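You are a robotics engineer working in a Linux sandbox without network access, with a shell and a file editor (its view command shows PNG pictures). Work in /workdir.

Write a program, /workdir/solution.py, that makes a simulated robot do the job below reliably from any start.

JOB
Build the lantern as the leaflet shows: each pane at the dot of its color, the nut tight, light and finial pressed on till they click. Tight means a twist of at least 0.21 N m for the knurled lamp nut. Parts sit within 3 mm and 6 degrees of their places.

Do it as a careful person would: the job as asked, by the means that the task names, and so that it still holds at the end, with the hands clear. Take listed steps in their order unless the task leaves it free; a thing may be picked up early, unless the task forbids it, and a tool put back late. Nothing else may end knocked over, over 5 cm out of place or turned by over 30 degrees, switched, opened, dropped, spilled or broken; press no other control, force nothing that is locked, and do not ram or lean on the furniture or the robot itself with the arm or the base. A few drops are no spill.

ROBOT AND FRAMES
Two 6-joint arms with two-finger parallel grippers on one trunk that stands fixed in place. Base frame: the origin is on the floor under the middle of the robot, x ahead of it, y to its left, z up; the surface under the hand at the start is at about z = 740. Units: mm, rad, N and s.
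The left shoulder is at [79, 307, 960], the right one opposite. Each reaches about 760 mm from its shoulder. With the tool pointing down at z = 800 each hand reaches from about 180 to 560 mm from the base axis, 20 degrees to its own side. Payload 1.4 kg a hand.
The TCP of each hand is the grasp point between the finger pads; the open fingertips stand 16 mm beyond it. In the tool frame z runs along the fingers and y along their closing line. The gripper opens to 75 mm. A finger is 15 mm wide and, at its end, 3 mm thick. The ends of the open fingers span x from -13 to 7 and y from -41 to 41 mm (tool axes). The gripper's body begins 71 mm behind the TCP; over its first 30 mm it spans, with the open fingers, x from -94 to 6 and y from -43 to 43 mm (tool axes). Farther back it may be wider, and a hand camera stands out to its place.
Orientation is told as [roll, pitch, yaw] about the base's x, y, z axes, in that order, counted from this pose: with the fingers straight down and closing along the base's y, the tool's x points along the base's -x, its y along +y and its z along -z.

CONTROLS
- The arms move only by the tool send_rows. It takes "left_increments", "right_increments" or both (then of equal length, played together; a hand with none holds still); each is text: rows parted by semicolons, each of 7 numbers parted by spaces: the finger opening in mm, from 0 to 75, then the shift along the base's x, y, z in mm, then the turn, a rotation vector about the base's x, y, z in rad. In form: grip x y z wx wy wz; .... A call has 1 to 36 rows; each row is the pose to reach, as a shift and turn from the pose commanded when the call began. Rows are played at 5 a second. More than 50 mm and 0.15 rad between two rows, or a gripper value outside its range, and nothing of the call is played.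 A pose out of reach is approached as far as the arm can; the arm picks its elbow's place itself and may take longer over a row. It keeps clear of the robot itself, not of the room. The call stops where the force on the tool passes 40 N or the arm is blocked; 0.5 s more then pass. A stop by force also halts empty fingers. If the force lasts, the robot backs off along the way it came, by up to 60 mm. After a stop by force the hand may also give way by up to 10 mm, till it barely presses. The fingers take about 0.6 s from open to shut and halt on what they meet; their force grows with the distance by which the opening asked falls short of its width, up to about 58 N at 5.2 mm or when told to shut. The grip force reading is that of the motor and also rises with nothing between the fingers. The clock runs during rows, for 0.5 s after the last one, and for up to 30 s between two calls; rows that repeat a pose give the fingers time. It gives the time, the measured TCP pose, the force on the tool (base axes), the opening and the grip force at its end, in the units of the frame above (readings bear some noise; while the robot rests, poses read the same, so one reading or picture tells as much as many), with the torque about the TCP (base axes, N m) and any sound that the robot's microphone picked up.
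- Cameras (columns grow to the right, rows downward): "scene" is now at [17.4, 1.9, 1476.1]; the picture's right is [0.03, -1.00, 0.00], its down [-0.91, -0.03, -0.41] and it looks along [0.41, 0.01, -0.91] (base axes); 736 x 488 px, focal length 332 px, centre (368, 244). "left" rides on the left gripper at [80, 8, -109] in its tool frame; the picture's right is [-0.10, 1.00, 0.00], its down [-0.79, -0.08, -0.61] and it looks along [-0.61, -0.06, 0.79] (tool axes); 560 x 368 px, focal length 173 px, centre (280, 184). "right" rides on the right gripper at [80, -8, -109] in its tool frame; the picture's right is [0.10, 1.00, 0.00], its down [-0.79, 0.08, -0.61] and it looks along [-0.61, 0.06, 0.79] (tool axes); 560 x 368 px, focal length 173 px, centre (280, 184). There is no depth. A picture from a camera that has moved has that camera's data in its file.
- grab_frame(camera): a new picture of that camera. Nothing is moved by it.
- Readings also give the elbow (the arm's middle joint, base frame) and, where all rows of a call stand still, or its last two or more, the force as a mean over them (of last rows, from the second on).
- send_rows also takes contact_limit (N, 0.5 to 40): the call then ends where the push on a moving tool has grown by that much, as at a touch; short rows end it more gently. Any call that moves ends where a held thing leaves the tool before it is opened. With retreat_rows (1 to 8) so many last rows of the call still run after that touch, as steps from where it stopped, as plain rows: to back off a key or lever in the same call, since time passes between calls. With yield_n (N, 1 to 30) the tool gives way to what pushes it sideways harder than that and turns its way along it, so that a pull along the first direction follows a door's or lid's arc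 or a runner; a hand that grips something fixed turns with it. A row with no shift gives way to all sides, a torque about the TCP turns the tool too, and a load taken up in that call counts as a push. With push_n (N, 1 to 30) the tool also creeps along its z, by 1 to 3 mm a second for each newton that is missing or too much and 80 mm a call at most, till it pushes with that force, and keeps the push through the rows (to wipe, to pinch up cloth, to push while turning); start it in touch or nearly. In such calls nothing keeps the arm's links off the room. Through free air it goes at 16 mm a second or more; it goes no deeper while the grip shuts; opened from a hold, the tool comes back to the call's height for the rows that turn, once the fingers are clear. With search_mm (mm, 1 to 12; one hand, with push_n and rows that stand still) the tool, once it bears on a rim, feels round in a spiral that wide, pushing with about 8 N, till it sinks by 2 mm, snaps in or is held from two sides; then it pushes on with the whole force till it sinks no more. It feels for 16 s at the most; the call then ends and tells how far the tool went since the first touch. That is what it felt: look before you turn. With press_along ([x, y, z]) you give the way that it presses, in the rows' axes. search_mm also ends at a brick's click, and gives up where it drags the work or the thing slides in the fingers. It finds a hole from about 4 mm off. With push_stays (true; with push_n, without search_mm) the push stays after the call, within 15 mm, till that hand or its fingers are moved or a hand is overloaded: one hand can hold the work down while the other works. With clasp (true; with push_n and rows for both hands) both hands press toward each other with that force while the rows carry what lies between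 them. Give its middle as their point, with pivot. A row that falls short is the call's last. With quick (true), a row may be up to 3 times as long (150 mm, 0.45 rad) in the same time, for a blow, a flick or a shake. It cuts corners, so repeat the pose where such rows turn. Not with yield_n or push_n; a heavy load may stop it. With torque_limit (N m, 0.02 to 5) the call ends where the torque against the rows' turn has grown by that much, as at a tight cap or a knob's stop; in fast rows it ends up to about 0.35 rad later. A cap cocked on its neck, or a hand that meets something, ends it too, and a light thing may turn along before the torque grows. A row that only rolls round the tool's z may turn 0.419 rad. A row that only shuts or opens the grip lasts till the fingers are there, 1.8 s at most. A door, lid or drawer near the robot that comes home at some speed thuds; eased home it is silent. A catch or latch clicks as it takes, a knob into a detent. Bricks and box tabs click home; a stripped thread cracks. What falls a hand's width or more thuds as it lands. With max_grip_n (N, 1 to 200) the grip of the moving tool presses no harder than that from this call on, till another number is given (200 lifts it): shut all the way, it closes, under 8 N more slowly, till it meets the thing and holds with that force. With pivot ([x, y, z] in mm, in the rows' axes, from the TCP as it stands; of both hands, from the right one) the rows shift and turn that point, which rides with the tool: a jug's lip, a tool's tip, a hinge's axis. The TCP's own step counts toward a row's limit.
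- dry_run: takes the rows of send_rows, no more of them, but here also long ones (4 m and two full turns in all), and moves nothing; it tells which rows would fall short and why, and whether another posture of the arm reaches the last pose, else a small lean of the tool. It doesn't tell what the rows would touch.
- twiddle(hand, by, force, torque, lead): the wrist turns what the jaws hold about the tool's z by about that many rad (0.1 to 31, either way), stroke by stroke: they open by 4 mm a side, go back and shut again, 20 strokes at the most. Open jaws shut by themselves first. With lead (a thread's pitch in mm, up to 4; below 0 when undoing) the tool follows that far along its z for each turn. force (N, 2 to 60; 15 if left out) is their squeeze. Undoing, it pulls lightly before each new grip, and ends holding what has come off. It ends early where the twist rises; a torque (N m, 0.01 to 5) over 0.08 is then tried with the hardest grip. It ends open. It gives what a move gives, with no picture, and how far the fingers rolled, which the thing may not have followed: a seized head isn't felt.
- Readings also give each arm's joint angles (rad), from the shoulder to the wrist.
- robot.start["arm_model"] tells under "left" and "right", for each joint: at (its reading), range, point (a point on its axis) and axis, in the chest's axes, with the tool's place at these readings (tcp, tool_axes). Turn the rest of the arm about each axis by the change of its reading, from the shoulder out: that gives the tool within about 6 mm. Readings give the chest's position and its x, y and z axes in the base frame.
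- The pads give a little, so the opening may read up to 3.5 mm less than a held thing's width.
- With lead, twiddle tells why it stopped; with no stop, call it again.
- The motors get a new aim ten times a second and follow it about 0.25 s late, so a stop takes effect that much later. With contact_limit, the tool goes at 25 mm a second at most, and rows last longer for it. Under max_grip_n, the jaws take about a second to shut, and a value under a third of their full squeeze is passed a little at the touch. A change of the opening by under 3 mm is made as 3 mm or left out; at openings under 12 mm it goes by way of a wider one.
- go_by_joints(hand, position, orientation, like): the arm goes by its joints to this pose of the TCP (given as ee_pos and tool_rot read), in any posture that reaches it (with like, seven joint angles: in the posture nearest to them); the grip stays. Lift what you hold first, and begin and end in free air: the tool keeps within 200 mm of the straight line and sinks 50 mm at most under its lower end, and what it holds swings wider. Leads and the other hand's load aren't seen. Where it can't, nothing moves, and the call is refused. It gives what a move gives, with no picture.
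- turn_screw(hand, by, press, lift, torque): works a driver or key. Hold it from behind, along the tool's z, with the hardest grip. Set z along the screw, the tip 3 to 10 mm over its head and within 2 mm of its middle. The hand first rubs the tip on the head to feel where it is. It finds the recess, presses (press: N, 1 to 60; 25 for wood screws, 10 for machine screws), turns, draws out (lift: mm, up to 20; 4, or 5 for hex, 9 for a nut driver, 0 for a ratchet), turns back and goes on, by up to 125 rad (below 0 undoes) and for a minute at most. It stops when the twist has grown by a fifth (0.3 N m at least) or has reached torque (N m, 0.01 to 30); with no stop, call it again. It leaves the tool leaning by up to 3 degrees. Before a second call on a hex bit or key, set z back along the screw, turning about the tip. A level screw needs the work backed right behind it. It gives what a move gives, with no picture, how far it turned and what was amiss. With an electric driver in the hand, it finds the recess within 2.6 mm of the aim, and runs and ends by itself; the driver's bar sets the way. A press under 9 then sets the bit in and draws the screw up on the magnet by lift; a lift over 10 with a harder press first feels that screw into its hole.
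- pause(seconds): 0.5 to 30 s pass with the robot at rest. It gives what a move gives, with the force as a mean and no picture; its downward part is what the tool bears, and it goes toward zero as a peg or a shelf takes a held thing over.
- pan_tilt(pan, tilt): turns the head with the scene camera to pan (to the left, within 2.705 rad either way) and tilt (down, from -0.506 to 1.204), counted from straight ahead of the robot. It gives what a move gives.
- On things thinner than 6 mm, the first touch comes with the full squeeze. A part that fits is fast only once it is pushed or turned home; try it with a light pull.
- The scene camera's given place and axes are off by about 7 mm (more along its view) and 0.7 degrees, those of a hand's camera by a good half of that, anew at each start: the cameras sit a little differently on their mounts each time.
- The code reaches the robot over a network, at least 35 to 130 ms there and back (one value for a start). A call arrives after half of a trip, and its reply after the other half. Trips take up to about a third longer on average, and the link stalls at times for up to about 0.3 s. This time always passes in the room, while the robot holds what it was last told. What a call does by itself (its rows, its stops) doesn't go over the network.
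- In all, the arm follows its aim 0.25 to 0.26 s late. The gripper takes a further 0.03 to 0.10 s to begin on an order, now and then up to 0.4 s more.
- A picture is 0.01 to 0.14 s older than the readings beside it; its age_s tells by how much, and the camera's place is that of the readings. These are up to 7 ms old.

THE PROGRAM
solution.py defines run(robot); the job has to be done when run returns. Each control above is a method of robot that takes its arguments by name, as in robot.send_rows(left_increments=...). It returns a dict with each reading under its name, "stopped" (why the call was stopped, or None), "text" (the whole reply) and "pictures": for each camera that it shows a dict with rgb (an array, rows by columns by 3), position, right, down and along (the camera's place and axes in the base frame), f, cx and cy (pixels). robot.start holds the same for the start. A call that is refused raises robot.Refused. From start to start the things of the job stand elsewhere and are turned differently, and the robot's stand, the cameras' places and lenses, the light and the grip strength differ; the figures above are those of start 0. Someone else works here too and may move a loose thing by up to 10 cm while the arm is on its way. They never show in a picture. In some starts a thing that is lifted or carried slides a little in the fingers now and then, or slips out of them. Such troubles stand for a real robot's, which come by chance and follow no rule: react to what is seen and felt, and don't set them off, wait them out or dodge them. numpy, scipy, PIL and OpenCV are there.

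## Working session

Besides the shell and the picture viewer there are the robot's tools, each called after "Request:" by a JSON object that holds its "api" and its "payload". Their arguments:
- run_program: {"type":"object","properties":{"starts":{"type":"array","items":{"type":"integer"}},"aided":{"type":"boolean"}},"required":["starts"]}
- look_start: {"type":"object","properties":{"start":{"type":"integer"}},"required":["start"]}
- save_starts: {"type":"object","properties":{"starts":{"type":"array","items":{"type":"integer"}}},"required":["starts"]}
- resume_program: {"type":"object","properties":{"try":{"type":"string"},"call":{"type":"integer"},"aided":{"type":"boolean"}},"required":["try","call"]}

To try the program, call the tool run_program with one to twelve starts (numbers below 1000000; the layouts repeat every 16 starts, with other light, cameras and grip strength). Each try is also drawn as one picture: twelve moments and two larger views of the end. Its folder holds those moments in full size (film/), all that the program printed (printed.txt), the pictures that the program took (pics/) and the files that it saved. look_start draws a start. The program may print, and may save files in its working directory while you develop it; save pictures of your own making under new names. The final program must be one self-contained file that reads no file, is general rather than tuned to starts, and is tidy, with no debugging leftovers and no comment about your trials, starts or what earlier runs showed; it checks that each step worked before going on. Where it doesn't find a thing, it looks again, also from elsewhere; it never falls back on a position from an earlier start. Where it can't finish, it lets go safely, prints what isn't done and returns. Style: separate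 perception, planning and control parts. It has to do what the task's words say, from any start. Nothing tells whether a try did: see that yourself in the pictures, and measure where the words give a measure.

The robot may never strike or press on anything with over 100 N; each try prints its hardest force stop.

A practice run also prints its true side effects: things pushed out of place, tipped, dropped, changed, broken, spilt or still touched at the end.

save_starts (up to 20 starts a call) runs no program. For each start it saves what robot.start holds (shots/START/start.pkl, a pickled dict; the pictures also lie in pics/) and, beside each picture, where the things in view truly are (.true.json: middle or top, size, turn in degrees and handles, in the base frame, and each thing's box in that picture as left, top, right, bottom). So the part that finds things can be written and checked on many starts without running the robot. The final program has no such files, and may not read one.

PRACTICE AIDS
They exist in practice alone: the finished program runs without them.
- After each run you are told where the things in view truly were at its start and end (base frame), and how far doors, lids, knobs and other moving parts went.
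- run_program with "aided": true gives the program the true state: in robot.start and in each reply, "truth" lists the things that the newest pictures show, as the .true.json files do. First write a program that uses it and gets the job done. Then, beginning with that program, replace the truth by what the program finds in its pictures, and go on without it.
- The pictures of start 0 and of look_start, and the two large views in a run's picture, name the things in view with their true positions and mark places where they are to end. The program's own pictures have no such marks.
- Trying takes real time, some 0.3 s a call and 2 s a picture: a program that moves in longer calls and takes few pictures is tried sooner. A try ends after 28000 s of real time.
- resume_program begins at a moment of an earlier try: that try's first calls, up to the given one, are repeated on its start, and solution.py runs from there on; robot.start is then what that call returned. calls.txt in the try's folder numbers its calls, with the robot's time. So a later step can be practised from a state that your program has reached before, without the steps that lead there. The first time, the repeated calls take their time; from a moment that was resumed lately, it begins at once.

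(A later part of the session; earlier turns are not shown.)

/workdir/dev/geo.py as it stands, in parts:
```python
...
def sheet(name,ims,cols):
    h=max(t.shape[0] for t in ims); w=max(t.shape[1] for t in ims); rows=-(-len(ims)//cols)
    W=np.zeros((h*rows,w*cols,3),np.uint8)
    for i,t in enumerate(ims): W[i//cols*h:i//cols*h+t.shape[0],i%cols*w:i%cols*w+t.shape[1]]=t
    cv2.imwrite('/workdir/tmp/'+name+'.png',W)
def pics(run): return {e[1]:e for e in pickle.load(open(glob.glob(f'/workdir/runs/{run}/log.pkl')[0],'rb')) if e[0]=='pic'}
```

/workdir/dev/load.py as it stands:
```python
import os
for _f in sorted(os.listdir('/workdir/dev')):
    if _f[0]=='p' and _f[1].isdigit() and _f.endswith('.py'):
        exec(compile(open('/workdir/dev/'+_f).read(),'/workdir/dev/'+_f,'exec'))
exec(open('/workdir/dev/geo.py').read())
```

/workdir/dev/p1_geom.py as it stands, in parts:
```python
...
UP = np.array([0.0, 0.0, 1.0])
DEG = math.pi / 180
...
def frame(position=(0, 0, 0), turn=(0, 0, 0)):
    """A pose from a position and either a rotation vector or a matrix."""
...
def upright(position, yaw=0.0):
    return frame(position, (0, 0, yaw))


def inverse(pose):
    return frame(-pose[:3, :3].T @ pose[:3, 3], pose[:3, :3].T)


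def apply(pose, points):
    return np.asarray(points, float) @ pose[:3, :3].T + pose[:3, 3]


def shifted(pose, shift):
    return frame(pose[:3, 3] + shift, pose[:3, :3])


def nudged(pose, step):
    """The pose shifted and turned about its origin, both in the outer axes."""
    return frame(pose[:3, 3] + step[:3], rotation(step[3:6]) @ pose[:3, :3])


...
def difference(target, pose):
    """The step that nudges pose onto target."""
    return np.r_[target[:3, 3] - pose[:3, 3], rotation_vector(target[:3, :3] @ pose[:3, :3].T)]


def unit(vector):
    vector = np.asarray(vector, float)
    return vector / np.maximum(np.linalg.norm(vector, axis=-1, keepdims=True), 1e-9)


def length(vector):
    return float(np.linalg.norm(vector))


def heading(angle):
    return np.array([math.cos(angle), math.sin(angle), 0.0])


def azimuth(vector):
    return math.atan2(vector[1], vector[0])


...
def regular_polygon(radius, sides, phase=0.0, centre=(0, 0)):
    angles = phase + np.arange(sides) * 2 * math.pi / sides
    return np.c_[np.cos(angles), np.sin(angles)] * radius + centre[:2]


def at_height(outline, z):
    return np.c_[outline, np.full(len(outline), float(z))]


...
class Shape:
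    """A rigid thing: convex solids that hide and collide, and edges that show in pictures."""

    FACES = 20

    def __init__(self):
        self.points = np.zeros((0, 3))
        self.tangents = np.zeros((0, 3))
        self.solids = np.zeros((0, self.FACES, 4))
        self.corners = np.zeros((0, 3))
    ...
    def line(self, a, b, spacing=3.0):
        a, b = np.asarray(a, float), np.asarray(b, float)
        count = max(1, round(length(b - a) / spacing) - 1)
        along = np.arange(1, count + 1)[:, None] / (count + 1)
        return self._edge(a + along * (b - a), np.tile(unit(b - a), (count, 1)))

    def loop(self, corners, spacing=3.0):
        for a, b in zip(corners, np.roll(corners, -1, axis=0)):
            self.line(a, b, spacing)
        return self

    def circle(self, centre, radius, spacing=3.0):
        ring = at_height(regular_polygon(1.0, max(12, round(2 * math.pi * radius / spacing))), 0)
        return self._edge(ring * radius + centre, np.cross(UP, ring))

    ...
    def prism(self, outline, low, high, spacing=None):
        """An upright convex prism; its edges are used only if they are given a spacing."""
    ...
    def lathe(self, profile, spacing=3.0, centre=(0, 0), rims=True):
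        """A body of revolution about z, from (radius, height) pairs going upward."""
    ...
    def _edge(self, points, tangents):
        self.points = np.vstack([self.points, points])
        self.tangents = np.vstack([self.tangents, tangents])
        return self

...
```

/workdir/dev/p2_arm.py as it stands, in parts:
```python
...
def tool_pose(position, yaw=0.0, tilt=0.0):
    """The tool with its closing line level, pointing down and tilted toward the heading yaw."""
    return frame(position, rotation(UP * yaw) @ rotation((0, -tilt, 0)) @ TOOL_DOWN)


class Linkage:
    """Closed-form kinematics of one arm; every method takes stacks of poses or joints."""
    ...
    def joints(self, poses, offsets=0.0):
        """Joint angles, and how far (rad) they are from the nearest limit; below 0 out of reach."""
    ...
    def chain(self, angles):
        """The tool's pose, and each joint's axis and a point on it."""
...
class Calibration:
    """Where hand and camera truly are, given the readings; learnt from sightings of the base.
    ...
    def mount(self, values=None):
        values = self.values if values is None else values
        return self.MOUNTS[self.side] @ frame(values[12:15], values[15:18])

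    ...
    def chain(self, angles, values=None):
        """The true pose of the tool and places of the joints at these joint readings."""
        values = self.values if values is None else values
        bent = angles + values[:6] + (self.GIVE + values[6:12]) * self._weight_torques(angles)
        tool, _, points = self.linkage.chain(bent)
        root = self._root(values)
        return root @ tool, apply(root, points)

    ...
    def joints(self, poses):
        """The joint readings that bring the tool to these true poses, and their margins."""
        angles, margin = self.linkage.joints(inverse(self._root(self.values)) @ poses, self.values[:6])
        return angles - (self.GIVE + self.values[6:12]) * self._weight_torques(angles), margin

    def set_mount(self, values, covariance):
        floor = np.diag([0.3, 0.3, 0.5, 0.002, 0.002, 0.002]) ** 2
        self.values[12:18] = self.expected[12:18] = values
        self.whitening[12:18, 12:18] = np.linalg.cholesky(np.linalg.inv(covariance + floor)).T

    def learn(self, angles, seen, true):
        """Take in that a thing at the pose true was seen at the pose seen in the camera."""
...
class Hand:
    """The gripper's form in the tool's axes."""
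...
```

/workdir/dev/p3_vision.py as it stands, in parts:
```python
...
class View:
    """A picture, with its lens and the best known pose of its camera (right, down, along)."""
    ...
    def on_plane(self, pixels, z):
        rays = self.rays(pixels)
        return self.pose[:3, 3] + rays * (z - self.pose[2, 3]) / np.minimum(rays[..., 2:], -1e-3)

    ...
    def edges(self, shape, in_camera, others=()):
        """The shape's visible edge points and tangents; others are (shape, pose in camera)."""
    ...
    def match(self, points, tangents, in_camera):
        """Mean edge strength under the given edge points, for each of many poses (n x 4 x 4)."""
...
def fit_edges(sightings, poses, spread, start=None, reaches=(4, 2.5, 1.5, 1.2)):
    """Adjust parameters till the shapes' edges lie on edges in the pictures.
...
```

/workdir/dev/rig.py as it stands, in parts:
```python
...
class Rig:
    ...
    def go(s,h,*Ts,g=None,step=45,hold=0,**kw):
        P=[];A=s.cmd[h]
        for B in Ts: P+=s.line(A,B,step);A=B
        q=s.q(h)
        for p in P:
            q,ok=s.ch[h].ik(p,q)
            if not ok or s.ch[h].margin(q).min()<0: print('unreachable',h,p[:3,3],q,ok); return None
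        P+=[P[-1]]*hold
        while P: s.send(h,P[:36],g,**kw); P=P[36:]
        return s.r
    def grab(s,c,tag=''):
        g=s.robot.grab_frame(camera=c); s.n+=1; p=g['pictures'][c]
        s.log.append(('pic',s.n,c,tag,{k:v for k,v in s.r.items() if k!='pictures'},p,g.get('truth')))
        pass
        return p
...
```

```bash
cd /workdir; cat > dev/p4_parts.py <<'E'


# =============================================================================
# The kit. Each part's origin is on its axis, at its underside; the base's is on its top.
# =============================================================================

TABLE = 740.0
BASE_TOP = TABLE + 22
ROD_TIP = 170.0
POST_RING, DOT_RING = 68.0, 72.0


def base_shape():
    shape = Shape().prism(regular_polygon(95, 6, 30 * DEG), TABLE - BASE_TOP, 0, 6)
    for k in range(6):
        corner = (30 + 60 * k) * DEG
        shape.loop(at_height(regular_polygon(8.4, 3, corner + math.pi, heading(corner) * POST_RING), 0))
        shape.circle(heading(60 * k * DEG) * DOT_RING, 6.4)
    return shape.lathe([(4.9, 0), (4.9, 138), (3, 138), (3, ROD_TIP)], 5, rims=False)


BASE = base_shape()
E
cat > dev/p7_control.py <<'E'


# =============================================================================
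# Control: the link to the robot, and the arms.
# =============================================================================

class Link:
    """Passes calls to the robot and keeps its latest readings."""

    def __init__(self, robot):
        self.robot, self.readings = robot, robot.start

    def call(self, control, **arguments):
        self.readings = getattr(self.robot, control)(**arguments)
        return self.readings

    def picture(self, camera):
        return View(self.robot.grab_frame(camera=camera)["pictures"][camera])


class Arm:
    """One arm. Poses are true ones; joint angles are as the motors read them."""

    PLAY = np.array([1.2, 5.0, 4.0, 9.0, 6.0, 7.5]) * 1e-3
    LEAST_TURN = np.array([0.6, 0.6, 0.6, 5.0, 5.0, 5.0]) * 1e-3
    MOST_ROWS = 36

    def __init__(self, link, name):
        self.link, self.name, self.side = link, name, SIDES[name]
        self.model = Calibration(self.side, link.readings["chest position"])
        self.grip = min(self.gap, Hand.OPEN)
        self.slack = np.zeros(6)
        self.told_mount = inverse(self.read_pose) @ View(link.readings["pictures"][name]).told

    def reading(self, key):
        return self.link.readings[f"{self.name}_{key}"]

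    @property
    def read_pose(self):
        return frame(self.reading("ee_pos"), Rotation.from_euler("xyz", self.reading("tool_rot")).as_matrix() @ TOOL_DOWN)

    @property
    def angles(self):
        return self.model.linkage.joints(self.read_pose)[0]

    @property
    def pose(self):
        return self.model.tool(self.angles)

    @property
    def gap(self):
        return float(self.reading("finger_gap"))

    def picture(self):
        view = self.link.picture(self.name)
        view.angles = self.model.linkage.joints(view.told @ inverse(self.told_mount))[0]
        view.pose = self.model.tool(view.angles) @ self.model.mount()
        view.blockers = [(Hand.shape(self.side, round(self.gap)), inverse(self.model.mount()), 1.5)]
        return view

    def send(self, rows, grip=None, **options):
        """Play rows of joint angles as steps from the present ones; tells why it stopped, if it did."""
        self.grip = self.grip if grip is None else float(np.clip(grip, 0, Hand.OPEN))
        before, start = self.angles, self.read_pose
        steps = [difference(pose, start) for pose in self.model.linkage.chain(rows)[0]]
        text = ";".join(" ".join(f"{value:.5f}" for value in (self.grip, *step)) for step in steps)
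        stopped = self.link.call("send_rows", **{self.name + "_increments": text}, **options)["stopped"]
        moved = self.angles - before
        slack = np.clip(self.slack + (rows[-1] - before - moved) / self.PLAY, -1, 1)
        self.slack = np.where(np.abs(moved) > 0.003, np.sign(moved), slack)
        return stopped

    def follow(self, path, speed, rest=2, **options):
        """Move along a finely sampled path of joint angles at speed (mm/s), easing in and out."""
        poses = self.model.linkage.chain(path)[0]
        steps = np.array([difference(b, a) for a, b in zip(poses, poses[1:])])
        cost = np.maximum(np.linalg.norm(steps[:, :3], axis=1) / (speed / 5),
                          np.maximum(np.linalg.norm(steps[:, 3:], axis=1), np.abs(np.diff(path, axis=0)).max(axis=1))
                          / min(0.13, speed / 1000))
        progress = np.r_[0, np.cumsum(cost + 1e-9)]
        pace = np.ones(math.ceil(progress[-1]))
        if len(pace) > 2:
            pace = np.r_[0.4, pace[1:], 0.6, 0.25]
        marks = np.r_[np.cumsum(pace) / pace.sum(), np.ones(rest)] * progress[-1]
        rows = np.column_stack([np.interp(marks, progress, joint) for joint in path.T])
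        for part in np.array_split(rows, math.ceil(len(rows) / (self.MOST_ROWS - 12))):
            stopped = self.send(part, **options)
            if stopped:
                return stopped
        return None

    def glide(self, target, speed=120.0, **options):
        """Move the tool in a straight line."""
        return self.follow(self.model.joints(straight_line(self.pose, target))[0], speed, **options)

    def step_to(self, target, point=(0, 0, 0)):
        """A small move that takes up the joints' play; point (tool axes) is placed with most care."""
        angles = self.angles
        tool, axes, centres = self.model.linkage.chain(angles)
        turn = self.model.joints(target)[0] - self.model.joints(self.pose)[0]
        levers = np.cross(axes, apply(tool, point) - centres).T
        idle = np.abs(turn) < self.LEAST_TURN
        idle[:3] = False
        turn[:3] += np.linalg.solve(levers[:, :3], levers[:, idle] @ turn[idle])
        turn[idle] = 0
        turn += np.where(np.abs(turn) < self.LEAST_TURN, 0, 0.8 * (np.sign(turn) - self.slack) * self.PLAY)
        return self.send(np.tile(angles + turn, (2, 1)))

    def settle(self, target, point=(0, 0, 0), tolerance=0.5, tries=5):
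        for _ in range(tries):
            pose = self.pose
            if length(apply(target, point) - apply(pose, point)) < tolerance and length(difference(target, pose)[3:]) < 0.012:
                break
            self.step_to(target, point)

    def set_grip(self, gap, **options):
        self.send(np.tile(self.angles, (2, 1)), gap, **options)
E
python3 - <<'E'
s=open('/workdir/dev/p1_geom.py').read()
s=s.replace('''def unit(vector):''','''def straight_line(start, end, spacing=5.0):
    """Poses from start to end, both included."""
    step = difference(end, start)
    count = math.ceil(max(length(step[:3]), 150 * length(step[3:]), 1e-6) / spacing)
    return np.array([nudged(start, step * k / count) for k in range(count + 1)])


def unit(vector):''')
open('/workdir/dev/p1_geom.py','w').write(s)
E
cat > dev/rec.py <<'E'
"""dev: recording proxy"""
import pickle,time,numpy as np
class Recorder:
    def __init__(s,robot,n=0):
        s.robot=robot; s.start=robot.start; s.Refused=robot.Refused; s.n=n; s.f=open('log.pkl','wb'); s.t=open('trace.txt','w',buffering=1); s.last=robot.start; s.t0=time.time()
        pickle.dump(('start',n,{},robot.start),s.f)
    def note(s,*a):
        print('[%d]'%s.n,*a,file=s.t)
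    def __getattr__(s,name):
        def call(**kw):
            s.n+=1
            try: r=getattr(s.robot,name)(**kw)
            except s.Refused as e:
                s.note('REFUSED',name,e); raise
            pickle.dump((name,s.n,kw,r),s.f); s.f.flush()
            if 'clock' in r: s.last=r
            if r.get('stopped'): s.note('stopped:',r['stopped'])
            for l in r.get('text','').split('\n'):
                if 'sound' in l or 'heard' in l: s.note(l)
            return r
        return call
def read(run):
    import glob
    f=open(glob.glob(f'/workdir/runs/{run}*/log.pkl')[0],'rb'); L={}
    while True:
        try: e=pickle.load(f)
        except Exception: return L
        L[e[1]]=e
E
cat > dev/mont.py <<'E'
import sys,glob,cv2,numpy as np,pickle
sys.path.insert(0,'/workdir/dev'); import rec
# mont.py out run cols scale x0,y0,x1,y1 n1 n2 ...   (a-b = all pictures in the range)
out,run,cols,sc,box=sys.argv[1:6]; cols=int(cols); sc=float(sc)
L={n:list(e[3]['pictures'].values())[0] for n,e in rec.read(run).items() if e[0]=='grab_frame'}
T=[]
for a in sys.argv[6:]:
  b=box
  if ':' in a: a,b=a.split(':')
  for n in ([k for k in L if int(a.split('-')[0])<=k<=int(a.split('-')[1])] if '-' in a else [int(a)]):
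    im=L[n]['rgb'][:,:,::-1].copy()
    if b!='-':
        x0,y0,x1,y1=map(int,b.split(',')); im=im[y0:y1,x0:x1]
    im=cv2.resize(im,None,fx=sc,fy=sc,interpolation=cv2.INTER_CUBIC)
    cv2.putText(im,str(n),(3,16),0,0.6,(0,255,255),2); T.append(im)
h=max(t.shape[0] for t in T); w=max(t.shape[1] for t in T); rows=-(-len(T)//cols)
W=np.zeros((h*rows,w*cols,3),np.uint8)
for i,t in enumerate(T): W[i//cols*h:i//cols*h+t.shape[0],i%cols*w:i%cols*w+t.shape[1]]=t
cv2.imwrite('/workdir/tmp/'+out+'.png',W)
E
cat > dev/x1.py <<'E'
"""exploration helpers"""
def fit_mount(view,cal,gap):
    shape=Shape(); full=Hand.shape(cal.side,gap); shape._edge(full.points,full.tangents)
    grid=np.array(list(itertools.product(np.arange(-8,8.1,.7),np.arange(-8,8.1,.7),np.arange(-10,10.1,2))))
    M=cal.MOUNTS[cal.side]; P=np.tile(inverse(M),(len(grid),1,1)); P[:,:3,3]-=grid
    g=grid[view.match(shape.points,shape.tangents,P).argmax()]
    return fit_edges([(view,shape,[])],lambda x:[inverse(M@frame(x[:3],x[3:]))],cal.SPREAD[12:18],np.r_[g,0,0,0],(2,1.5,1.2,1.2))
def sight(view,B,wide):
    T0=inverse(view.pose)@B; P,Tg=view.edges(BASE,T0)
    g=np.arange(-wide,wide+.1,0.5)*DEG
    H=np.array([frame(turn=(a,b,c))@T0 for a in g for b in g for c in((-.05,0,.05) if wide>4 else (0,))])
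    T1=H[view.match(P[::2],Tg[::2],H).argmax()]
    f=fit_edges([(view,BASE,[])],lambda x:[nudged(T1,x)],[10,10,10,.1,.1,.1],reaches=(5,4,3,2,1.5,1.2))
    return nudged(T1,f.values),f
def radial(arm,p): return azimuth(np.asarray(p)[:2]-arm.model.linkage.root[:2])
def jmove(arm,T,speed=200):
    q,m=arm.model.joints(T); assert m>0,('unreachable',T[:3,3],m)
    return arm.follow(np.linspace(arm.angles,q,40),speed)
def park(arm): jmove(arm,tool_pose((200,500*arm.side,1020),55*DEG*arm.side,10*DEG))
def calibrate(arm,B,note):
    r=radial(arm,B[:3,3])
    for k,(back,z,rel,tilt) in enumerate([(60,1000,0,25),(40,990,-50,25),(40,990,50,25),(0,990,0,45),(130,980,0,5),(100,930,-40,30),(100,930,40,30),(90,900,0,45),(90,900,60,15),(90,900,-60,15)]):
        h=r+rel*DEG; p=B[:3,3]-heading(r if rel==0 else r+rel*DEG*.5)*back; p[2]=z
        T=tool_pose(p,h,tilt*DEG)
        if arm.model.joints(T)[1]<0.05: note('skip',k); continue
        (jmove if k==0 else arm.glide)(T,200)
        v=arm.picture(); T,f=sight(v,B,9 if k<2 else 4)
        d=difference(v.pose@T,B); note(arm.name,k,'%.2f'%f.support[0],d[:3].round(1),(d[3:]/DEG).round(2))
        if f.support[0]>0.45: arm.model.learn(v.angles,T,B)
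    T=arm.pose; arm.glide(shifted(T,UP*(1000-T[2,3])-heading(r)*30),200)
def setup(robot,bxy):
    link=Link(robot); A={h:Arm(link,h) for h in SIDES}; B=upright([*bxy,BASE_TOP])
    for h,a in A.items():
        f=fit_mount(View(robot.start['pictures'][h]),a.model,75); a.model.set_mount(f.values,f.covariance); park(a)
    for a in A.values(): calibrate(a,B,robot.note); park(a)
    return link,A,B
def save(robot,A,B,**kw):
    pickle.dump(dict(n=robot.n,B=B,arms={h:{k:v for k,v in a.__dict__.items() if k!='link'} for h,a in A.items()},**kw),open('ck%d.pkl'%robot.n,'wb')); robot.note('checkpoint')
def restore(robot,path):
    d=pickle.load(open(path,'rb')); robot.n=d['n']; link=Link(robot); A={}
    for h,s in d['arms'].items(): A[h]=Arm.__new__(Arm); A[h].__dict__=s; A[h].link=link
    return link,A,d['B'],d
E
cat > dev/lib.py <<'E'
exec(open('/workdir/dev/load.py').read())
exec(compile(open('/workdir/dev/x1.py').read(),'/workdir/dev/x1.py','exec'))
import rec
E
cat > solution.py <<'E'
import sys; sys.path.insert(0,'/workdir/dev')
from lib import *
def run(robot):
    robot=rec.Recorder(robot); note=robot.note
    v=View(robot.start['pictures']['scene']); b=v.on_plane([372,237],760)
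    link,A,B=setup(robot,b[:2]); note(B[:3,3]); save(robot,A,B)
    L=A['left']
    # close looks at the posts
    for cam,yaw,tilt in [((461,263,990),60,5),((461,263,945),60,5),((461,263,920),60,5),((440,255,915),60,5),((415,251,915),90,0),((400,215,930),60,15),((375,215,900),30,30)]:
        T=tool_pose((0,0,0),yaw*DEG,tilt*DEG); T=shifted(T,np.array(cam)-(T@L.model.mount())[:3,3])
        if L.model.joints(T)[1]<0: note('no',cam); continue
        if tilt>10: 
            L.glide(shifted(L.pose,UP*100)); continue
        L.glide(T); L.picture(); note(cam,L.pose[:3,3])
    park(L)
    R=A['right']; rng=np.random.default_rng(0)
    for k in range(8):
        T=tool_pose((400+rng.uniform(-40,40),-150+rng.uniform(-50,50),930),rng.uniform(-.5,1.2),rng.uniform(.4,.7))
        R.glide(T,150); 
        for j in range(4):
            if j: T=shifted(T,rng.normal(size=3)*[1.5,1.5,1]+[0,0,-2])
            es=[]
            for i in range(4):
                es.append(length(apply(T,[0,0,60])-apply(R.pose,[0,0,60])))
                if i<3: R.step_to(T,[0,0,60])
            note('fine',j,np.round(es,2),(difference(T,R.pose)[3:]*1e3).round(0))
E

```

```text
(no output)
```

Request:
{"api": "run_program", "payload": {"starts": [0]}}

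```text
start 0: the program crashed; ended at 7 s after 2 calls; force stops 0; side effects: none; picture: runs/005_start0/film.png
truly, at the start (base frame, mm): diffuser tube middle [516.0, -374.0, 770.0], turned 14.0 degrees; lantern post middle [415.0, 251.0, 807.0], turned -75.0 degrees; lantern post middle [427.0, 204.0, 807.0], turned -75.0 degrees; lantern post middle [439.0, 158.0, 807.0], turned -75.0 degrees; lantern post middle [461.0, 263.0, 807.0], turned -75.0 degrees; lantern post middle [473.0, 217.0, 807.0], turned -75.0 degrees; lantern post middle [486.0, 170.0, 807.0], turned -75.0 degrees; red resin pane middle [437.0, -234.0, 793.0], turned 12.0 degrees; orange resin pane middle [416.0, -134.0, 793.0], turned 12.0 degrees; yellow resin pane middle [452.0, -300.0, 793.0], turned 12.0 degrees; green resin pane middle [430.0, -200.0, 793.0], turned 12.0 degrees; blue resin pane middle [445.0, -267.0, 793.0], turned 12.0 degrees; purple resin pane middle [423.0, -167.0, 793.0], turned 12.0 degrees; lantern roof middle [257.0, 257.0, 751.0], turned -31.0 degrees; roof cap middle [239.0, -102.0, 745.0], turned -145.0 degrees; resin bead middle [402.0, -376.0, 749.0], turned -157.0 degrees
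truly, at the end (base frame, mm): diffuser tube middle [516.0, -374.0, 770.0], turned 14.0 degrees; lantern post middle [415.0, 251.0, 807.0], turned -75.0 degrees; lantern post middle [427.0, 204.0, 807.0], turned -75.0 degrees; lantern post middle [439.0, 158.0, 807.0], turned -75.0 degrees; lantern post middle [461.0, 263.0, 807.0], turned -75.0 degrees; lantern post middle [473.0, 217.0, 807.0], turned -75.0 degrees; lantern post middle [486.0, 170.0, 807.0], turned -75.0 degrees; red resin pane middle [437.0, -234.0, 793.0], turned 12.0 degrees; orange resin pane middle [416.0, -134.0, 793.0], turned 12.0 degrees; yellow resin pane middle [452.0, -300.0, 793.0], turned 12.0 degrees; green resin pane middle [430.0, -200.0, 793.0], turned 12.0 degrees; blue resin pane middle [445.0, -267.0, 793.0], turned 12.0 degrees; purple resin pane middle [423.0, -167.0, 793.0], turned 12.0 degrees; lantern roof middle [257.0, 257.0, 751.0], turned -31.0 degrees; roof cap middle [239.0, -102.0, 745.0], turned -145.0 degrees; resin bead middle [402.0, -376.0, 749.0], turned -157.0 degrees
Traceback (most recent call last):
  File "solution.py", line 6, in run
    link,A,B=setup(robot,b[:2]); note(B[:3,3]); save(robot,A,B)
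             ~~~~~^^^^^^^^^^^^^
  File "/workdir/dev/x1.py", line 35, in setup
    for a in A.values(): calibrate(a,B,robot.note); park(a)
                         ~~~~~~~~~^^^^^^^^^^^^^^^^
  File "/workdir/dev/x1.py", line 26, in calibrate
    (jmove if k==0 else arm.glide)(T,200)
    ~~~~~~~~~~~~~~~~~~~~~~~~~~~~~~^^^^^^^
  File "/workdir/dev/x1.py", line 17, in jmove
    q,m=arm.model.joints(T); assert m>0,('unreachable',T[:3,3],m)
        ^^^^^^^^^
AttributeError: 'numpy.ndarray' object has no attribute 'model'
```

```bash
cd /workdir; sed -i 's/(jmove if k==0 else arm.glide)(T,200)/jmove(arm,T) if k==0 else arm.glide(T,200)/' dev/x1.py
```

```text
(no output)
```

Request:
{"api": "run_program", "payload": {"starts": [0]}}

```text
start 0: the program crashed; ended at 49 s after 25 calls; force stops 0; side effects: none; picture: runs/006_start0/film.png
truly, at the start (base frame, mm): diffuser tube middle [516.0, -374.0, 770.0], turned 14.0 degrees; lantern post middle [415.0, 251.0, 807.0], turned -75.0 degrees; lantern post middle [427.0, 204.0, 807.0], turned -75.0 degrees; lantern post middle [439.0, 158.0, 807.0], turned -75.0 degrees; lantern post middle [461.0, 263.0, 807.0], turned -75.0 degrees; lantern post middle [473.0, 217.0, 807.0], turned -75.0 degrees; lantern post middle [486.0, 170.0, 807.0], turned -75.0 degrees; red resin pane middle [437.0, -234.0, 793.0], turned 12.0 degrees; orange resin pane middle [416.0, -134.0, 793.0], turned 12.0 degrees; yellow resin pane middle [452.0, -300.0, 793.0], turned 12.0 degrees; green resin pane middle [430.0, -200.0, 793.0], turned 12.0 degrees; blue resin pane middle [445.0, -267.0, 793.0], turned 12.0 degrees; purple resin pane middle [423.0, -167.0, 793.0], turned 12.0 degrees; lantern roof middle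 [257.0, 257.0, 751.0], turned -31.0 degrees; roof cap middle [239.0, -102.0, 745.0], turned -145.0 degrees; resin bead middle [402.0, -376.0, 749.0], turned -157.0 degrees
truly, at the end (base frame, mm): diffuser tube middle [516.0, -374.0, 770.0], turned 14.0 degrees; lantern post middle [415.0, 251.0, 807.0], turned -75.0 degrees; lantern post middle [427.0, 204.0, 807.0], turned -75.0 degrees; lantern post middle [439.0, 158.0, 807.0], turned -75.0 degrees; lantern post middle [461.0, 263.0, 807.0], turned -75.0 degrees; lantern post middle [473.0, 217.0, 807.0], turned -75.0 degrees; lantern post middle [486.0, 170.0, 807.0], turned -75.0 degrees; red resin pane middle [437.0, -234.0, 793.0], turned 12.0 degrees; orange resin pane middle [416.0, -134.0, 793.0], turned 12.0 degrees; yellow resin pane middle [452.0, -300.0, 793.0], turned 12.0 degrees; green resin pane middle [430.0, -200.0, 793.0], turned 12.0 degrees; blue resin pane middle [445.0, -267.0, 793.0], turned 12.0 degrees; purple resin pane middle [423.0, -167.0, 793.0], turned 12.0 degrees; lantern roof middle [257.0, 257.0, 751.0], turned -31.0 degrees; roof cap middle [239.0, -102.0, 745.0], turned -145.0 degrees; resin bead middle [402.0, -376.0, 749.0], turned -157.0 degrees
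Traceback (most recent call last):
  File "solution.py", line 6, in run
    link,A,B=setup(robot,b[:2]); note(B[:3,3]); save(robot,A,B)
             ~~~~~^^^^^^^^^^^^^
  File "/workdir/dev/x1.py", line 35, in setup
    for a in A.values(): calibrate(a,B,robot.note); park(a)
                                                    ~~~~^^^
  File "/workdir/dev/x1.py", line 19, in park
    def park(arm): jmove(arm,tool_pose((200,500*arm.side,1020),55*DEG*arm.side,10*DEG))
                   ~~~~~^^^^^^^^^^^^^^^^^^^^^^^^^^^^^^^^^^^^^^^^^^^^^^^^^^^^^^^^^^^^^^^
  File "/workdir/dev/x1.py", line 18, in jmove
    return arm.follow(np.linspace(arm.angles,q,40),speed)
           ~~~~~~~~~~^^^^^^^^^^^^^^^^^^^^^^^^^^^^^^^^^^^^
  File "/workdir/dev/p7_control.py", line 87, in follow
    stopped = self.send(part, **options)
  File "/workdir/dev/p7_control.py", line 67, in send
    stopped = self.link.call("send_rows", **{self.name + "_increments": text}, **options)["stopped"]
              ~~~~~~~~~~~~~~^^^^^^^^^^^^^^^^^^^^^^^^^^^^^^^^^^^^^^^^^^^^^^^^^^^^^^^^^^^^^
  File "/workdir/dev/p7_control.py", line 14, in call
    self.readings = getattr(self.robot, control)(**arguments)
                    ~~~~~~~~~~~~~~~~~~~~~~~~~~~~^^^^^^^^^^^^^
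  File "/workdir/dev/rec.py", line 12, in call
    try: r=getattr(s.robot,name)(**kw)
           ~~~~~~~~~~~~~~~~~~~~~^^^^^^
Refused: row 1 steps farther than a row can; nothing moved
```

```bash
cd /workdir; cat runs/006_start0/trace.txt; tail -3 runs/006_start0/calls.txt | cut -c1-200
```

```text
[4] left 0 0.79 [-3.5 19.4 -7.5] [1.28 2.17 0.43]
[6] left 1 0.77 [ 0.4  0.4 -0. ] [0.06 0.02 0.03]
[8] left 2 0.78 [1.  1.1 0.4] [ 0.11 -0.01 -0.08]
[10] left 3 0.73 [ 0.4 -0.5  0.9] [0.2  0.44 0.28]
[12] left 4 0.79 [-0.1  1.2 -0.6] [-0.02 -0.02 -0.14]
[14] left 5 0.78 [-0.4 -0.2  0.2] [-0.07 -0.11  0.03]
[16] left 6 0.81 [-0.1 -0.4  0.3] [-0.09 -0.1  -0.02]
[18] left 7 0.79 [ 0.3  0.2 -0.2] [-0.11  0.12  0.14]
[20] left 8 0.76 [ 0.   0.4 -0.5] [-0.05  0.04  0.02]
[22] left 9 0.79 [-0.3 -0.1  0.4] [-0.17 -0.01 -0.03]
[25] REFUSED send_rows row 1 steps farther than a row can; nothing moved
22 44.1 s grab_frame
23 46.1 s send_rows
24 49.3 s send_rows
```

```bash
cd /workdir; python3 - <<'E'
s=open('dev/p7_control.py').read()
s=s.replace('''    def send(self, rows, grip=None, **options):
        """Play rows of joint angles as steps from the present ones; tells why it stopped, if it did."""
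        self.grip = self.grip if grip is None else float(np.clip(grip, 0, Hand.OPEN))
        before, start = self.angles, self.read_pose
        steps = [difference(pose, start) for pose in self.model.linkage.chain(rows)[0]]
        text = ";".join(" ".join(f"{value:.5f}" for value in (self.grip, *step)) for step in steps)
        stopped = self.link.call("send_rows", **{self.name + "_increments": text}, **options)["stopped"]
''','''    def send(self, rows, grip=None, **options):
        """Play rows of joint angles as steps from the present ones; tells why it stopped, if it did."""
        self.grip = self.grip if grip is None else float(np.clip(grip, 0, Hand.OPEN))
        before, start = self.angles, self.read_pose
        for poses in np.array_split(self.model.linkage.chain(rows)[0], math.ceil(len(rows) / self.MOST_ROWS)):
            text = ";".join(" ".join(f"{value:.5f}" for value in (self.grip, *difference(pose, start)))
                            for pose in poses)
            stopped = self.link.call("send_rows", **{self.name + "_increments": text}, **options)["stopped"]
            start = poses[-1]
            if stopped:
                break
''')
s=s.replace('''        rows = np.column_stack([np.interp(marks, progress, joint) for joint in path.T])
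        for part in np.array_split(rows, math.ceil(len(rows) / (self.MOST_ROWS - 12))):
            stopped = self.send(part, **options)
            if stopped:
                return stopped
        return None
''','''        return self.send(np.column_stack([np.interp(marks, progress, joint) for joint in path.T]), **options)
''')
s=s.replace("MOST_ROWS = 36","MOST_ROWS = 26")
open('dev/p7_control.py','w').write(s)
E
```

```text
(no output)
```

Request:
{"api": "run_program", "payload": {"starts": [0]}}

```text
start 0: the program ran to its end; ended at 231 s after 163 calls; force stops 0; side effects: none; picture: runs/007_start0/film.png
truly, at the start (base frame, mm): diffuser tube middle [516.0, -374.0, 770.0], turned 14.0 degrees; lantern post middle [415.0, 251.0, 807.0], turned -75.0 degrees; lantern post middle [427.0, 204.0, 807.0], turned -75.0 degrees; lantern post middle [439.0, 158.0, 807.0], turned -75.0 degrees; lantern post middle [461.0, 263.0, 807.0], turned -75.0 degrees; lantern post middle [473.0, 217.0, 807.0], turned -75.0 degrees; lantern post middle [486.0, 170.0, 807.0], turned -75.0 degrees; red resin pane middle [437.0, -234.0, 793.0], turned 12.0 degrees; orange resin pane middle [416.0, -134.0, 793.0], turned 12.0 degrees; yellow resin pane middle [452.0, -300.0, 793.0], turned 12.0 degrees; green resin pane middle [430.0, -200.0, 793.0], turned 12.0 degrees; blue resin pane middle [445.0, -267.0, 793.0], turned 12.0 degrees; purple resin pane middle [423.0, -167.0, 793.0], turned 12.0 degrees; lantern roof middle [257.0, 257.0, 751.0], turned -31.0 degrees; roof cap middle [239.0, -102.0, 745.0], turned -145.0 degrees; resin bead middle [402.0, -376.0, 749.0], turned -157.0 degrees
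truly, at the end (base frame, mm): diffuser tube middle [516.0, -374.0, 770.0], turned 14.0 degrees; lantern post middle [415.0, 251.0, 807.0], turned -75.0 degrees; lantern post middle [427.0, 204.0, 807.0], turned -75.0 degrees; lantern post middle [439.0, 158.0, 807.0], turned -75.0 degrees; lantern post middle [461.0, 263.0, 807.0], turned -75.0 degrees; lantern post middle [473.0, 217.0, 807.0], turned -75.0 degrees; lantern post middle [486.0, 170.0, 807.0], turned -75.0 degrees; red resin pane middle [437.0, -234.0, 793.0], turned 12.0 degrees; orange resin pane middle [416.0, -134.0, 793.0], turned 12.0 degrees; yellow resin pane middle [452.0, -300.0, 793.0], turned 12.0 degrees; green resin pane middle [430.0, -200.0, 793.0], turned 12.0 degrees; blue resin pane middle [445.0, -267.0, 793.0], turned 12.0 degrees; purple resin pane middle [423.0, -167.0, 793.0], turned 12.0 degrees; lantern roof middle [257.0, 257.0, 751.0], turned -31.0 degrees; roof cap middle [239.0, -102.0, 745.0], turned -145.0 degrees; resin bead middle [402.0, -376.0, 749.0], turned -157.0 degrees
```

```bash
cd /workdir; tail -n +11 runs/007_start0/trace.txt; tail -1 runs/007_start0/calls.txt | cut -c1-200
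```

```text
[26] right 0 0.81 [-2.5 -2.6 -7.2] [-0.7   2.62 -4.39]
[28] right 1 0.81 [ 3.6 -1.   1.9] [-0.02 -0.58  0.22]
[30] right 2 0.80 [-0.8 -0.6 -0.8] [-0.13  0.13 -0.09]
[32] right 3 0.78 [-1.1  0.5  0.8] [-0.25  0.25 -0.03]
[34] right 4 0.83 [ 0.  -0.2 -0.9] [ 0.18 -0.13  0.06]
[36] right 5 0.79 [-1.1 -0.1  0.5] [0.15 0.01 0.11]
[38] right 6 0.76 [-0.6 -0.3 -0.3] [ 0.06  0.1  -0.05]
[40] right 7 0.80 [-0.3  0.6  0.5] [-0.02 -0.11 -0.08]
[42] right 8 0.79 [ 0.2 -0.3 -0.2] [ 0.03  0.01 -0.09]
[44] right 9 0.77 [-0.  -0.2 -0.3] [-0.03 -0.29  0.06]
[46] [360.876   1.839 762.   ]
[46] checkpoint
[48] (461, 263, 990) [512.288 339.883 886.754]
[50] (461, 263, 945) [506.004 337.062 840.634]
[52] (461, 263, 920) [513.685 339.117 815.982]
[54] (440, 255, 915) [489.625 329.9   804.757]
[56] (415, 251, 915) [420.939 332.593 802.152]
[63] fine 0 [1.87 0.64 1.87 1.67] [ 5.  3. -1.]
[66] fine 1 [2.66 0.93 1.17 1.1 ] [-1. -3.  1.]
[69] fine 2 [4.03 0.52 1.9  0.79] [-3.  2.  3.]
[72] fine 3 [4.6  3.39 1.38 1.79] [-2.  2.  2.]
[76] fine 0 [6.26 0.98 0.86 0.88] [ 0.  5. -1.]
[79] fine 1 [1.92 2.36 2.4  3.98] [ 6. -5.  1.]
[82] fine 2 [4.73 3.06 1.78 1.19] [-6.  4.  6.]
[85] fine 3 [3.54 2.4  1.89 0.29] [-4.  0.  2.]
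[89] fine 0 [7.31 7.03 3.42 1.63] [ 3. -2. -1.]
[92] fine 1 [1.12 0.46 1.22 3.3 ] [-2.  8. -6.]
[95] fine 2 [3.86 2.04 1.7  0.85] [ 1. -6.  2.]
[98] fine 3 [1.08 1.31 2.59 1.58] [-7.  2.  3.]
[102] fine 0 [5.11 1.29 0.79 1.27] [ 2. -6. -4.]
[105] fine 1 [2.84 2.76 3.27 0.41] [ 1.  4. -1.]
[108] fine 2 [3.4  2.17 4.5  4.08] [-5.  7.  6.]
[111] fine 3 [6.11 1.99 1.18 0.57] [ 2. -4.  3.]
[115] fine 0 [2.65 0.56 1.24 1.24] [ 3. -3. -6.]
[118] fine 1 [3.57 0.89 2.13 1.36] [ 0. -2.  4.]
[121] fine 2 [2.17 1.69 1.29 2.01] [-1.  3.  3.]
[124] fine 3 [3.35 1.44 0.88 1.33] [-0.  5. -2.]
[128] fine 0 [5.8  3.76 2.32 1.39] [-3. -0.  1.]
[131] fine 1 [4.93 1.22 0.52 0.45] [-1.  3. -2.]
[134] fine 2 [1.35 2.21 2.1  1.35] [-0. -2. -1.]
[137] fine 3 [1.81 0.64 0.91 0.98] [-2.  1. -0.]
[141] fine 0 [4.64 1.16 2.01 0.91] [4. 2. 5.]
[144] fine 1 [3.65 2.98 2.61 0.62] [ 2. -0. -4.]
[147] fine 2 [1.66 1.45 1.09 1.73] [-2. -3. -1.]
[150] fine 3 [2.99 2.55 0.92 1.58] [-2.  4.  5.]
[154] fine 0 [2.83 2.8  2.87 1.36] [ 1. -2. -1.]
[157] fine 1 [3.42 1.91 1.8  1.46] [-4.  4. -4.]
[160] fine 2 [4.67 1.13 2.02 1.68] [-1. -3. -4.]
[163] fine 3 [3.57 2.85 0.74 1.35] [-3.  5. -2.]
163 230.5 s send_rows
```

```bash
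cd /workdir; python3 dev/mont.py a 007 3 3 170,0,390,160 48-56; cat > tmp/k4.py <<'E'
exec(open('dev/load.py').read()); sys.path.insert(0,'dev'); import kin,rec
L=Linkage(-1,[0,0,960]); log=rec.read('007')
np.set_printoptions(precision=1,suppress=True,linewidth=200,formatter={'float':lambda v:'%5.1f'%v})
C=kin.pose(log[0][3],'right'); pq=pc=None
for n,e in log.items():
    if e[0]=='send_rows' and 'right_increments' in e[2]:
        C=nudged(C,np.array(e[2]['right_increments'].split(';')[-1].split()[1:],float))
        T=kin.pose(e[3],'right'); q=L.joints(T)[0]; c=L.joints(C)[0]
        if pq is not None and 72<n<112: print('%3d'%n,'dc',(c-pc).clip(-.099,.099)*1000,'dq',(q-pq).clip(-.099,.099)*1000,'off',(c-q)*1000)
        pq,pc=q,c
E
python3 tmp/k4.py
```

```text
 73 dc [ 99.0 -99.0  99.0 -99.0 -99.0 -41.8] dq [ 99.0 -99.0  99.0 -99.0 -99.0 -33.1] off [ -0.8  -6.4   0.5  -4.8  -8.7  -5.6]
 74 dc [ -3.1 -13.4   8.8 -20.0 -11.9 -12.5] dq [ -1.1  -9.7   1.4  -7.7 -14.3  -6.4] off [ -2.8 -10.0   7.9 -17.1  -6.3 -11.8]
 75 dc [  2.7  -3.3   7.3 -12.1   0.1  -6.0] dq [  1.0  -5.5   9.4 -16.5  -0.7  -7.0] off [ -1.0  -7.8   5.8 -12.7  -5.5 -10.8]
 76 dc [  0.9  -0.4   2.0   0.0  -0.0  -0.0] dq [  0.3   0.3  -0.3   0.2  -0.1   0.3] off [ -0.4  -8.4   8.1 -12.9  -5.4 -11.0]
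 77 dc [  2.6  10.2   2.1   0.0  -0.0  -0.0] dq [ -0.8   0.6   8.0  -3.2  -0.2  -4.3] off [  3.0   1.2   2.2  -9.6  -5.2  -6.7]
 78 dc [  3.3   2.8 -13.9  19.6  -0.1  19.8] dq [  6.9   2.9 -11.2   4.5  -1.3   9.1] off [ -0.6   1.1  -0.6   5.5  -4.0   4.0]
 79 dc [ -4.9  -0.5  10.8  -0.1   0.0  -0.0] dq [ -5.4  -1.6  13.1  -0.8   1.0  -2.2] off [ -0.0   2.1  -2.9   6.2  -5.0   6.1]
 80 dc [  8.1   8.0 -13.2 -20.3   0.0   6.4] dq [  5.2   7.2 -13.8  -3.7  -0.1   4.6] off [  2.8   3.0  -2.3 -10.3  -4.9   7.9]
 81 dc [  1.1   2.5  11.0   0.2   0.0   0.0] dq [  4.0   4.7   5.2  -1.0   0.9   6.0] off [  0.0   0.8   3.4  -9.2  -5.8   1.9]
 82 dc [ -5.7 -11.5   1.0  -0.0  -0.0   0.0] dq [ -5.1 -11.1   8.8  -5.3  -0.9   0.9] off [ -0.6   0.4  -4.4  -3.9  -4.9   1.0]
 83 dc [  5.6  22.9 -14.8   0.1   0.0  -0.0] dq [  3.6  20.2 -16.5   0.3   1.0  -0.7] off [  1.4   3.1  -2.7  -4.2  -5.9   1.7]
 84 dc [ -0.4 -13.2  14.2  -0.0  -0.0   0.0] dq [ -0.3  -7.3  14.5  -2.8   0.7  -1.3] off [  1.4  -2.7  -3.0  -1.4  -6.6   3.0]
 85 dc [ -0.4   0.5 -10.7  -0.1  -0.0  -0.0] dq [  0.2  -0.3  -4.0  -0.1  -0.7   1.2] off [  0.8  -2.0  -9.6  -1.4  -6.0   1.8]
 86 dc [-99.0  99.0 -99.0 -50.5  99.0 -99.0] dq [-99.0  99.0 -99.0 -62.8  99.0 -99.0] off [ -0.8   3.9  -6.0  11.0   6.7  -7.7]
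 87 dc [  4.1   3.8  12.8  24.3  -0.2 -13.5] dq [  3.0   5.6   9.0  27.4  -0.5 -16.6] off [  0.3   2.1  -2.3   7.9   7.1  -4.6]
 88 dc [ -0.4 -10.3  -9.1 -31.5  -0.0  -0.0] dq [ -0.6  -4.9  -9.0 -13.3  -0.8   1.9] off [  0.5  -3.2  -2.3 -10.2   7.8  -6.4]
 89 dc [  0.4  12.6   9.1   0.2   0.0   0.0] dq [  1.0   4.7   8.0  -3.7  -1.3   0.3] off [ -0.1   4.7  -1.3  -6.3   9.1  -6.8]
 90 dc [  1.3 -13.6  12.3 -10.5  -0.0  -0.0] dq [  0.0  -3.0   7.7  -4.3   3.0  -1.7] off [  1.2  -5.8   3.3 -12.4   6.1  -5.1]
 91 dc [ -0.5  -2.4   4.5  -6.1  -0.0   0.0] dq [  2.4  -4.5  10.7 -11.5  -2.3   1.5] off [ -1.7  -3.7  -2.8  -7.1   8.4  -6.5]
 92 dc [ -1.9   9.9 -12.6  19.9  -0.0   0.0] dq [ -3.5   3.9 -11.3   0.8   3.1  -5.2] off [  0.0   2.2  -4.1  12.0   5.2  -1.4]
 93 dc [ -0.2   3.2  11.6  -0.3   0.2  19.0] dq [  0.1   0.9   8.9   2.9  -1.0   7.0] off [ -0.3   4.5  -1.4   8.9   6.4  10.7]
 94 dc [  0.3   3.7 -13.1   0.1  -0.0   0.0] dq [ -0.5   5.3 -13.8   4.5   1.6   1.5] off [  0.5   2.8  -0.7   4.5   4.9   9.2]
 95 dc [ -0.1 -11.3  16.8 -22.3  -0.0  -0.0] dq [  0.4  -1.0   5.2   0.6  -1.6   0.1] off [  0.1  -7.5  10.9 -18.5   6.5   9.1]
 96 dc [  2.5  -4.7  13.4 -14.5   0.0  -0.0] dq [  1.5  -3.8  14.8 -14.7   2.6  -0.2] off [  1.1  -8.4   9.5 -18.2   3.9   9.3]
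 97 dc [ -2.9  -0.9  -7.4  -0.1  -0.0   0.0] dq [ -1.7  -4.3  -0.8  -5.3  -1.4   4.2] off [ -0.2  -5.1   2.9 -13.0   5.3   5.2]
 98 dc [  0.1  11.1  -0.6  20.3   0.0  -0.0] dq [  0.9   1.1   0.2   1.6  -0.2  -0.2] off [ -0.9   4.9   2.1   5.6   5.5   5.4]
 99 dc [ 53.0 -99.0  99.0  41.4 -99.0  99.0] dq [ 52.8 -99.0  99.0  30.9 -99.0  99.0] off [ -0.8  -5.2  -1.6  16.2  -4.7  11.8]
100 dc [  3.2  -5.1 -17.8  18.6 -17.4   6.0] dq [  1.6  -8.0 -13.3  22.7 -14.2  13.5] off [  0.9  -2.3  -6.1  12.1  -7.9   4.4]
101 dc [ -0.1  12.8  -1.6  -0.3  -0.1 -19.6] dq [ -0.4   3.7  -3.3   4.4   0.2  -6.7] off [  1.2   6.8  -4.4   7.4  -8.1  -8.5]
102 dc [  0.1  -9.4  11.9 -22.9  -0.0  -0.0] dq [ -1.7   0.6   3.2  -3.4   1.9  -7.4] off [  3.0  -3.2   4.3 -12.0 -10.0  -1.2]
103 dc [  3.3  13.3   4.0 -13.8  -5.3  18.0] dq [  3.6   7.0   9.0 -14.9  -4.6   9.3] off [  2.7   3.1  -0.7 -11.0 -10.7   7.5]
104 dc [ -2.9 -10.5 -10.0  -0.2  -0.1  -0.0] dq [ -2.1  -1.3  -7.6  -5.8  -1.5   3.4] off [  2.0  -6.1  -3.2  -5.4  -9.3   4.1]
105 dc [  2.8  -0.9   9.2  21.2   0.4 -19.0] dq [  4.4  -2.5   6.3   2.4  -2.4  -6.4] off [  0.3  -4.5  -0.3  13.4  -6.5  -8.5]
106 dc [  2.8  20.8 -23.9   6.1  -0.0   0.0] dq [ -0.1  13.8 -20.9   6.3   1.6  -4.6] off [  3.3   2.5  -3.2  13.2  -8.1  -4.0]
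107 dc [  1.6   1.1   9.7   0.1   0.3  20.1] dq [  3.7   2.2   7.7   7.5  -2.0  10.5] off [  1.2   1.4  -1.2   5.8  -5.8   5.7]
108 dc [ -3.0  -8.4 -10.4 -21.9  -0.0  -0.0] dq [ -4.0  -0.4 -13.1  -7.0   0.6   1.0] off [  2.2  -6.6   1.5  -9.1  -6.5   4.6]
109 dc [  3.3  16.4  17.2 -12.5   0.1  -0.0] dq [  2.7   2.0  24.6 -22.0   0.3  -0.6] off [  2.8   7.8  -5.9   0.4  -6.8   5.2]
110 dc [ -1.9   7.4 -20.4  23.7   0.0   0.0] dq [ -0.8  14.3 -22.7  13.8  -1.3   0.8] off [  1.7   0.9  -3.6  10.3  -5.5   4.4]
111 dc [ -0.0 -12.1  10.8  -0.0  -0.0   0.0] dq [ -0.3  -4.4   2.7   3.9   0.3  -1.4] off [  2.0  -6.9   4.6   6.3  -5.8   5.8]
```

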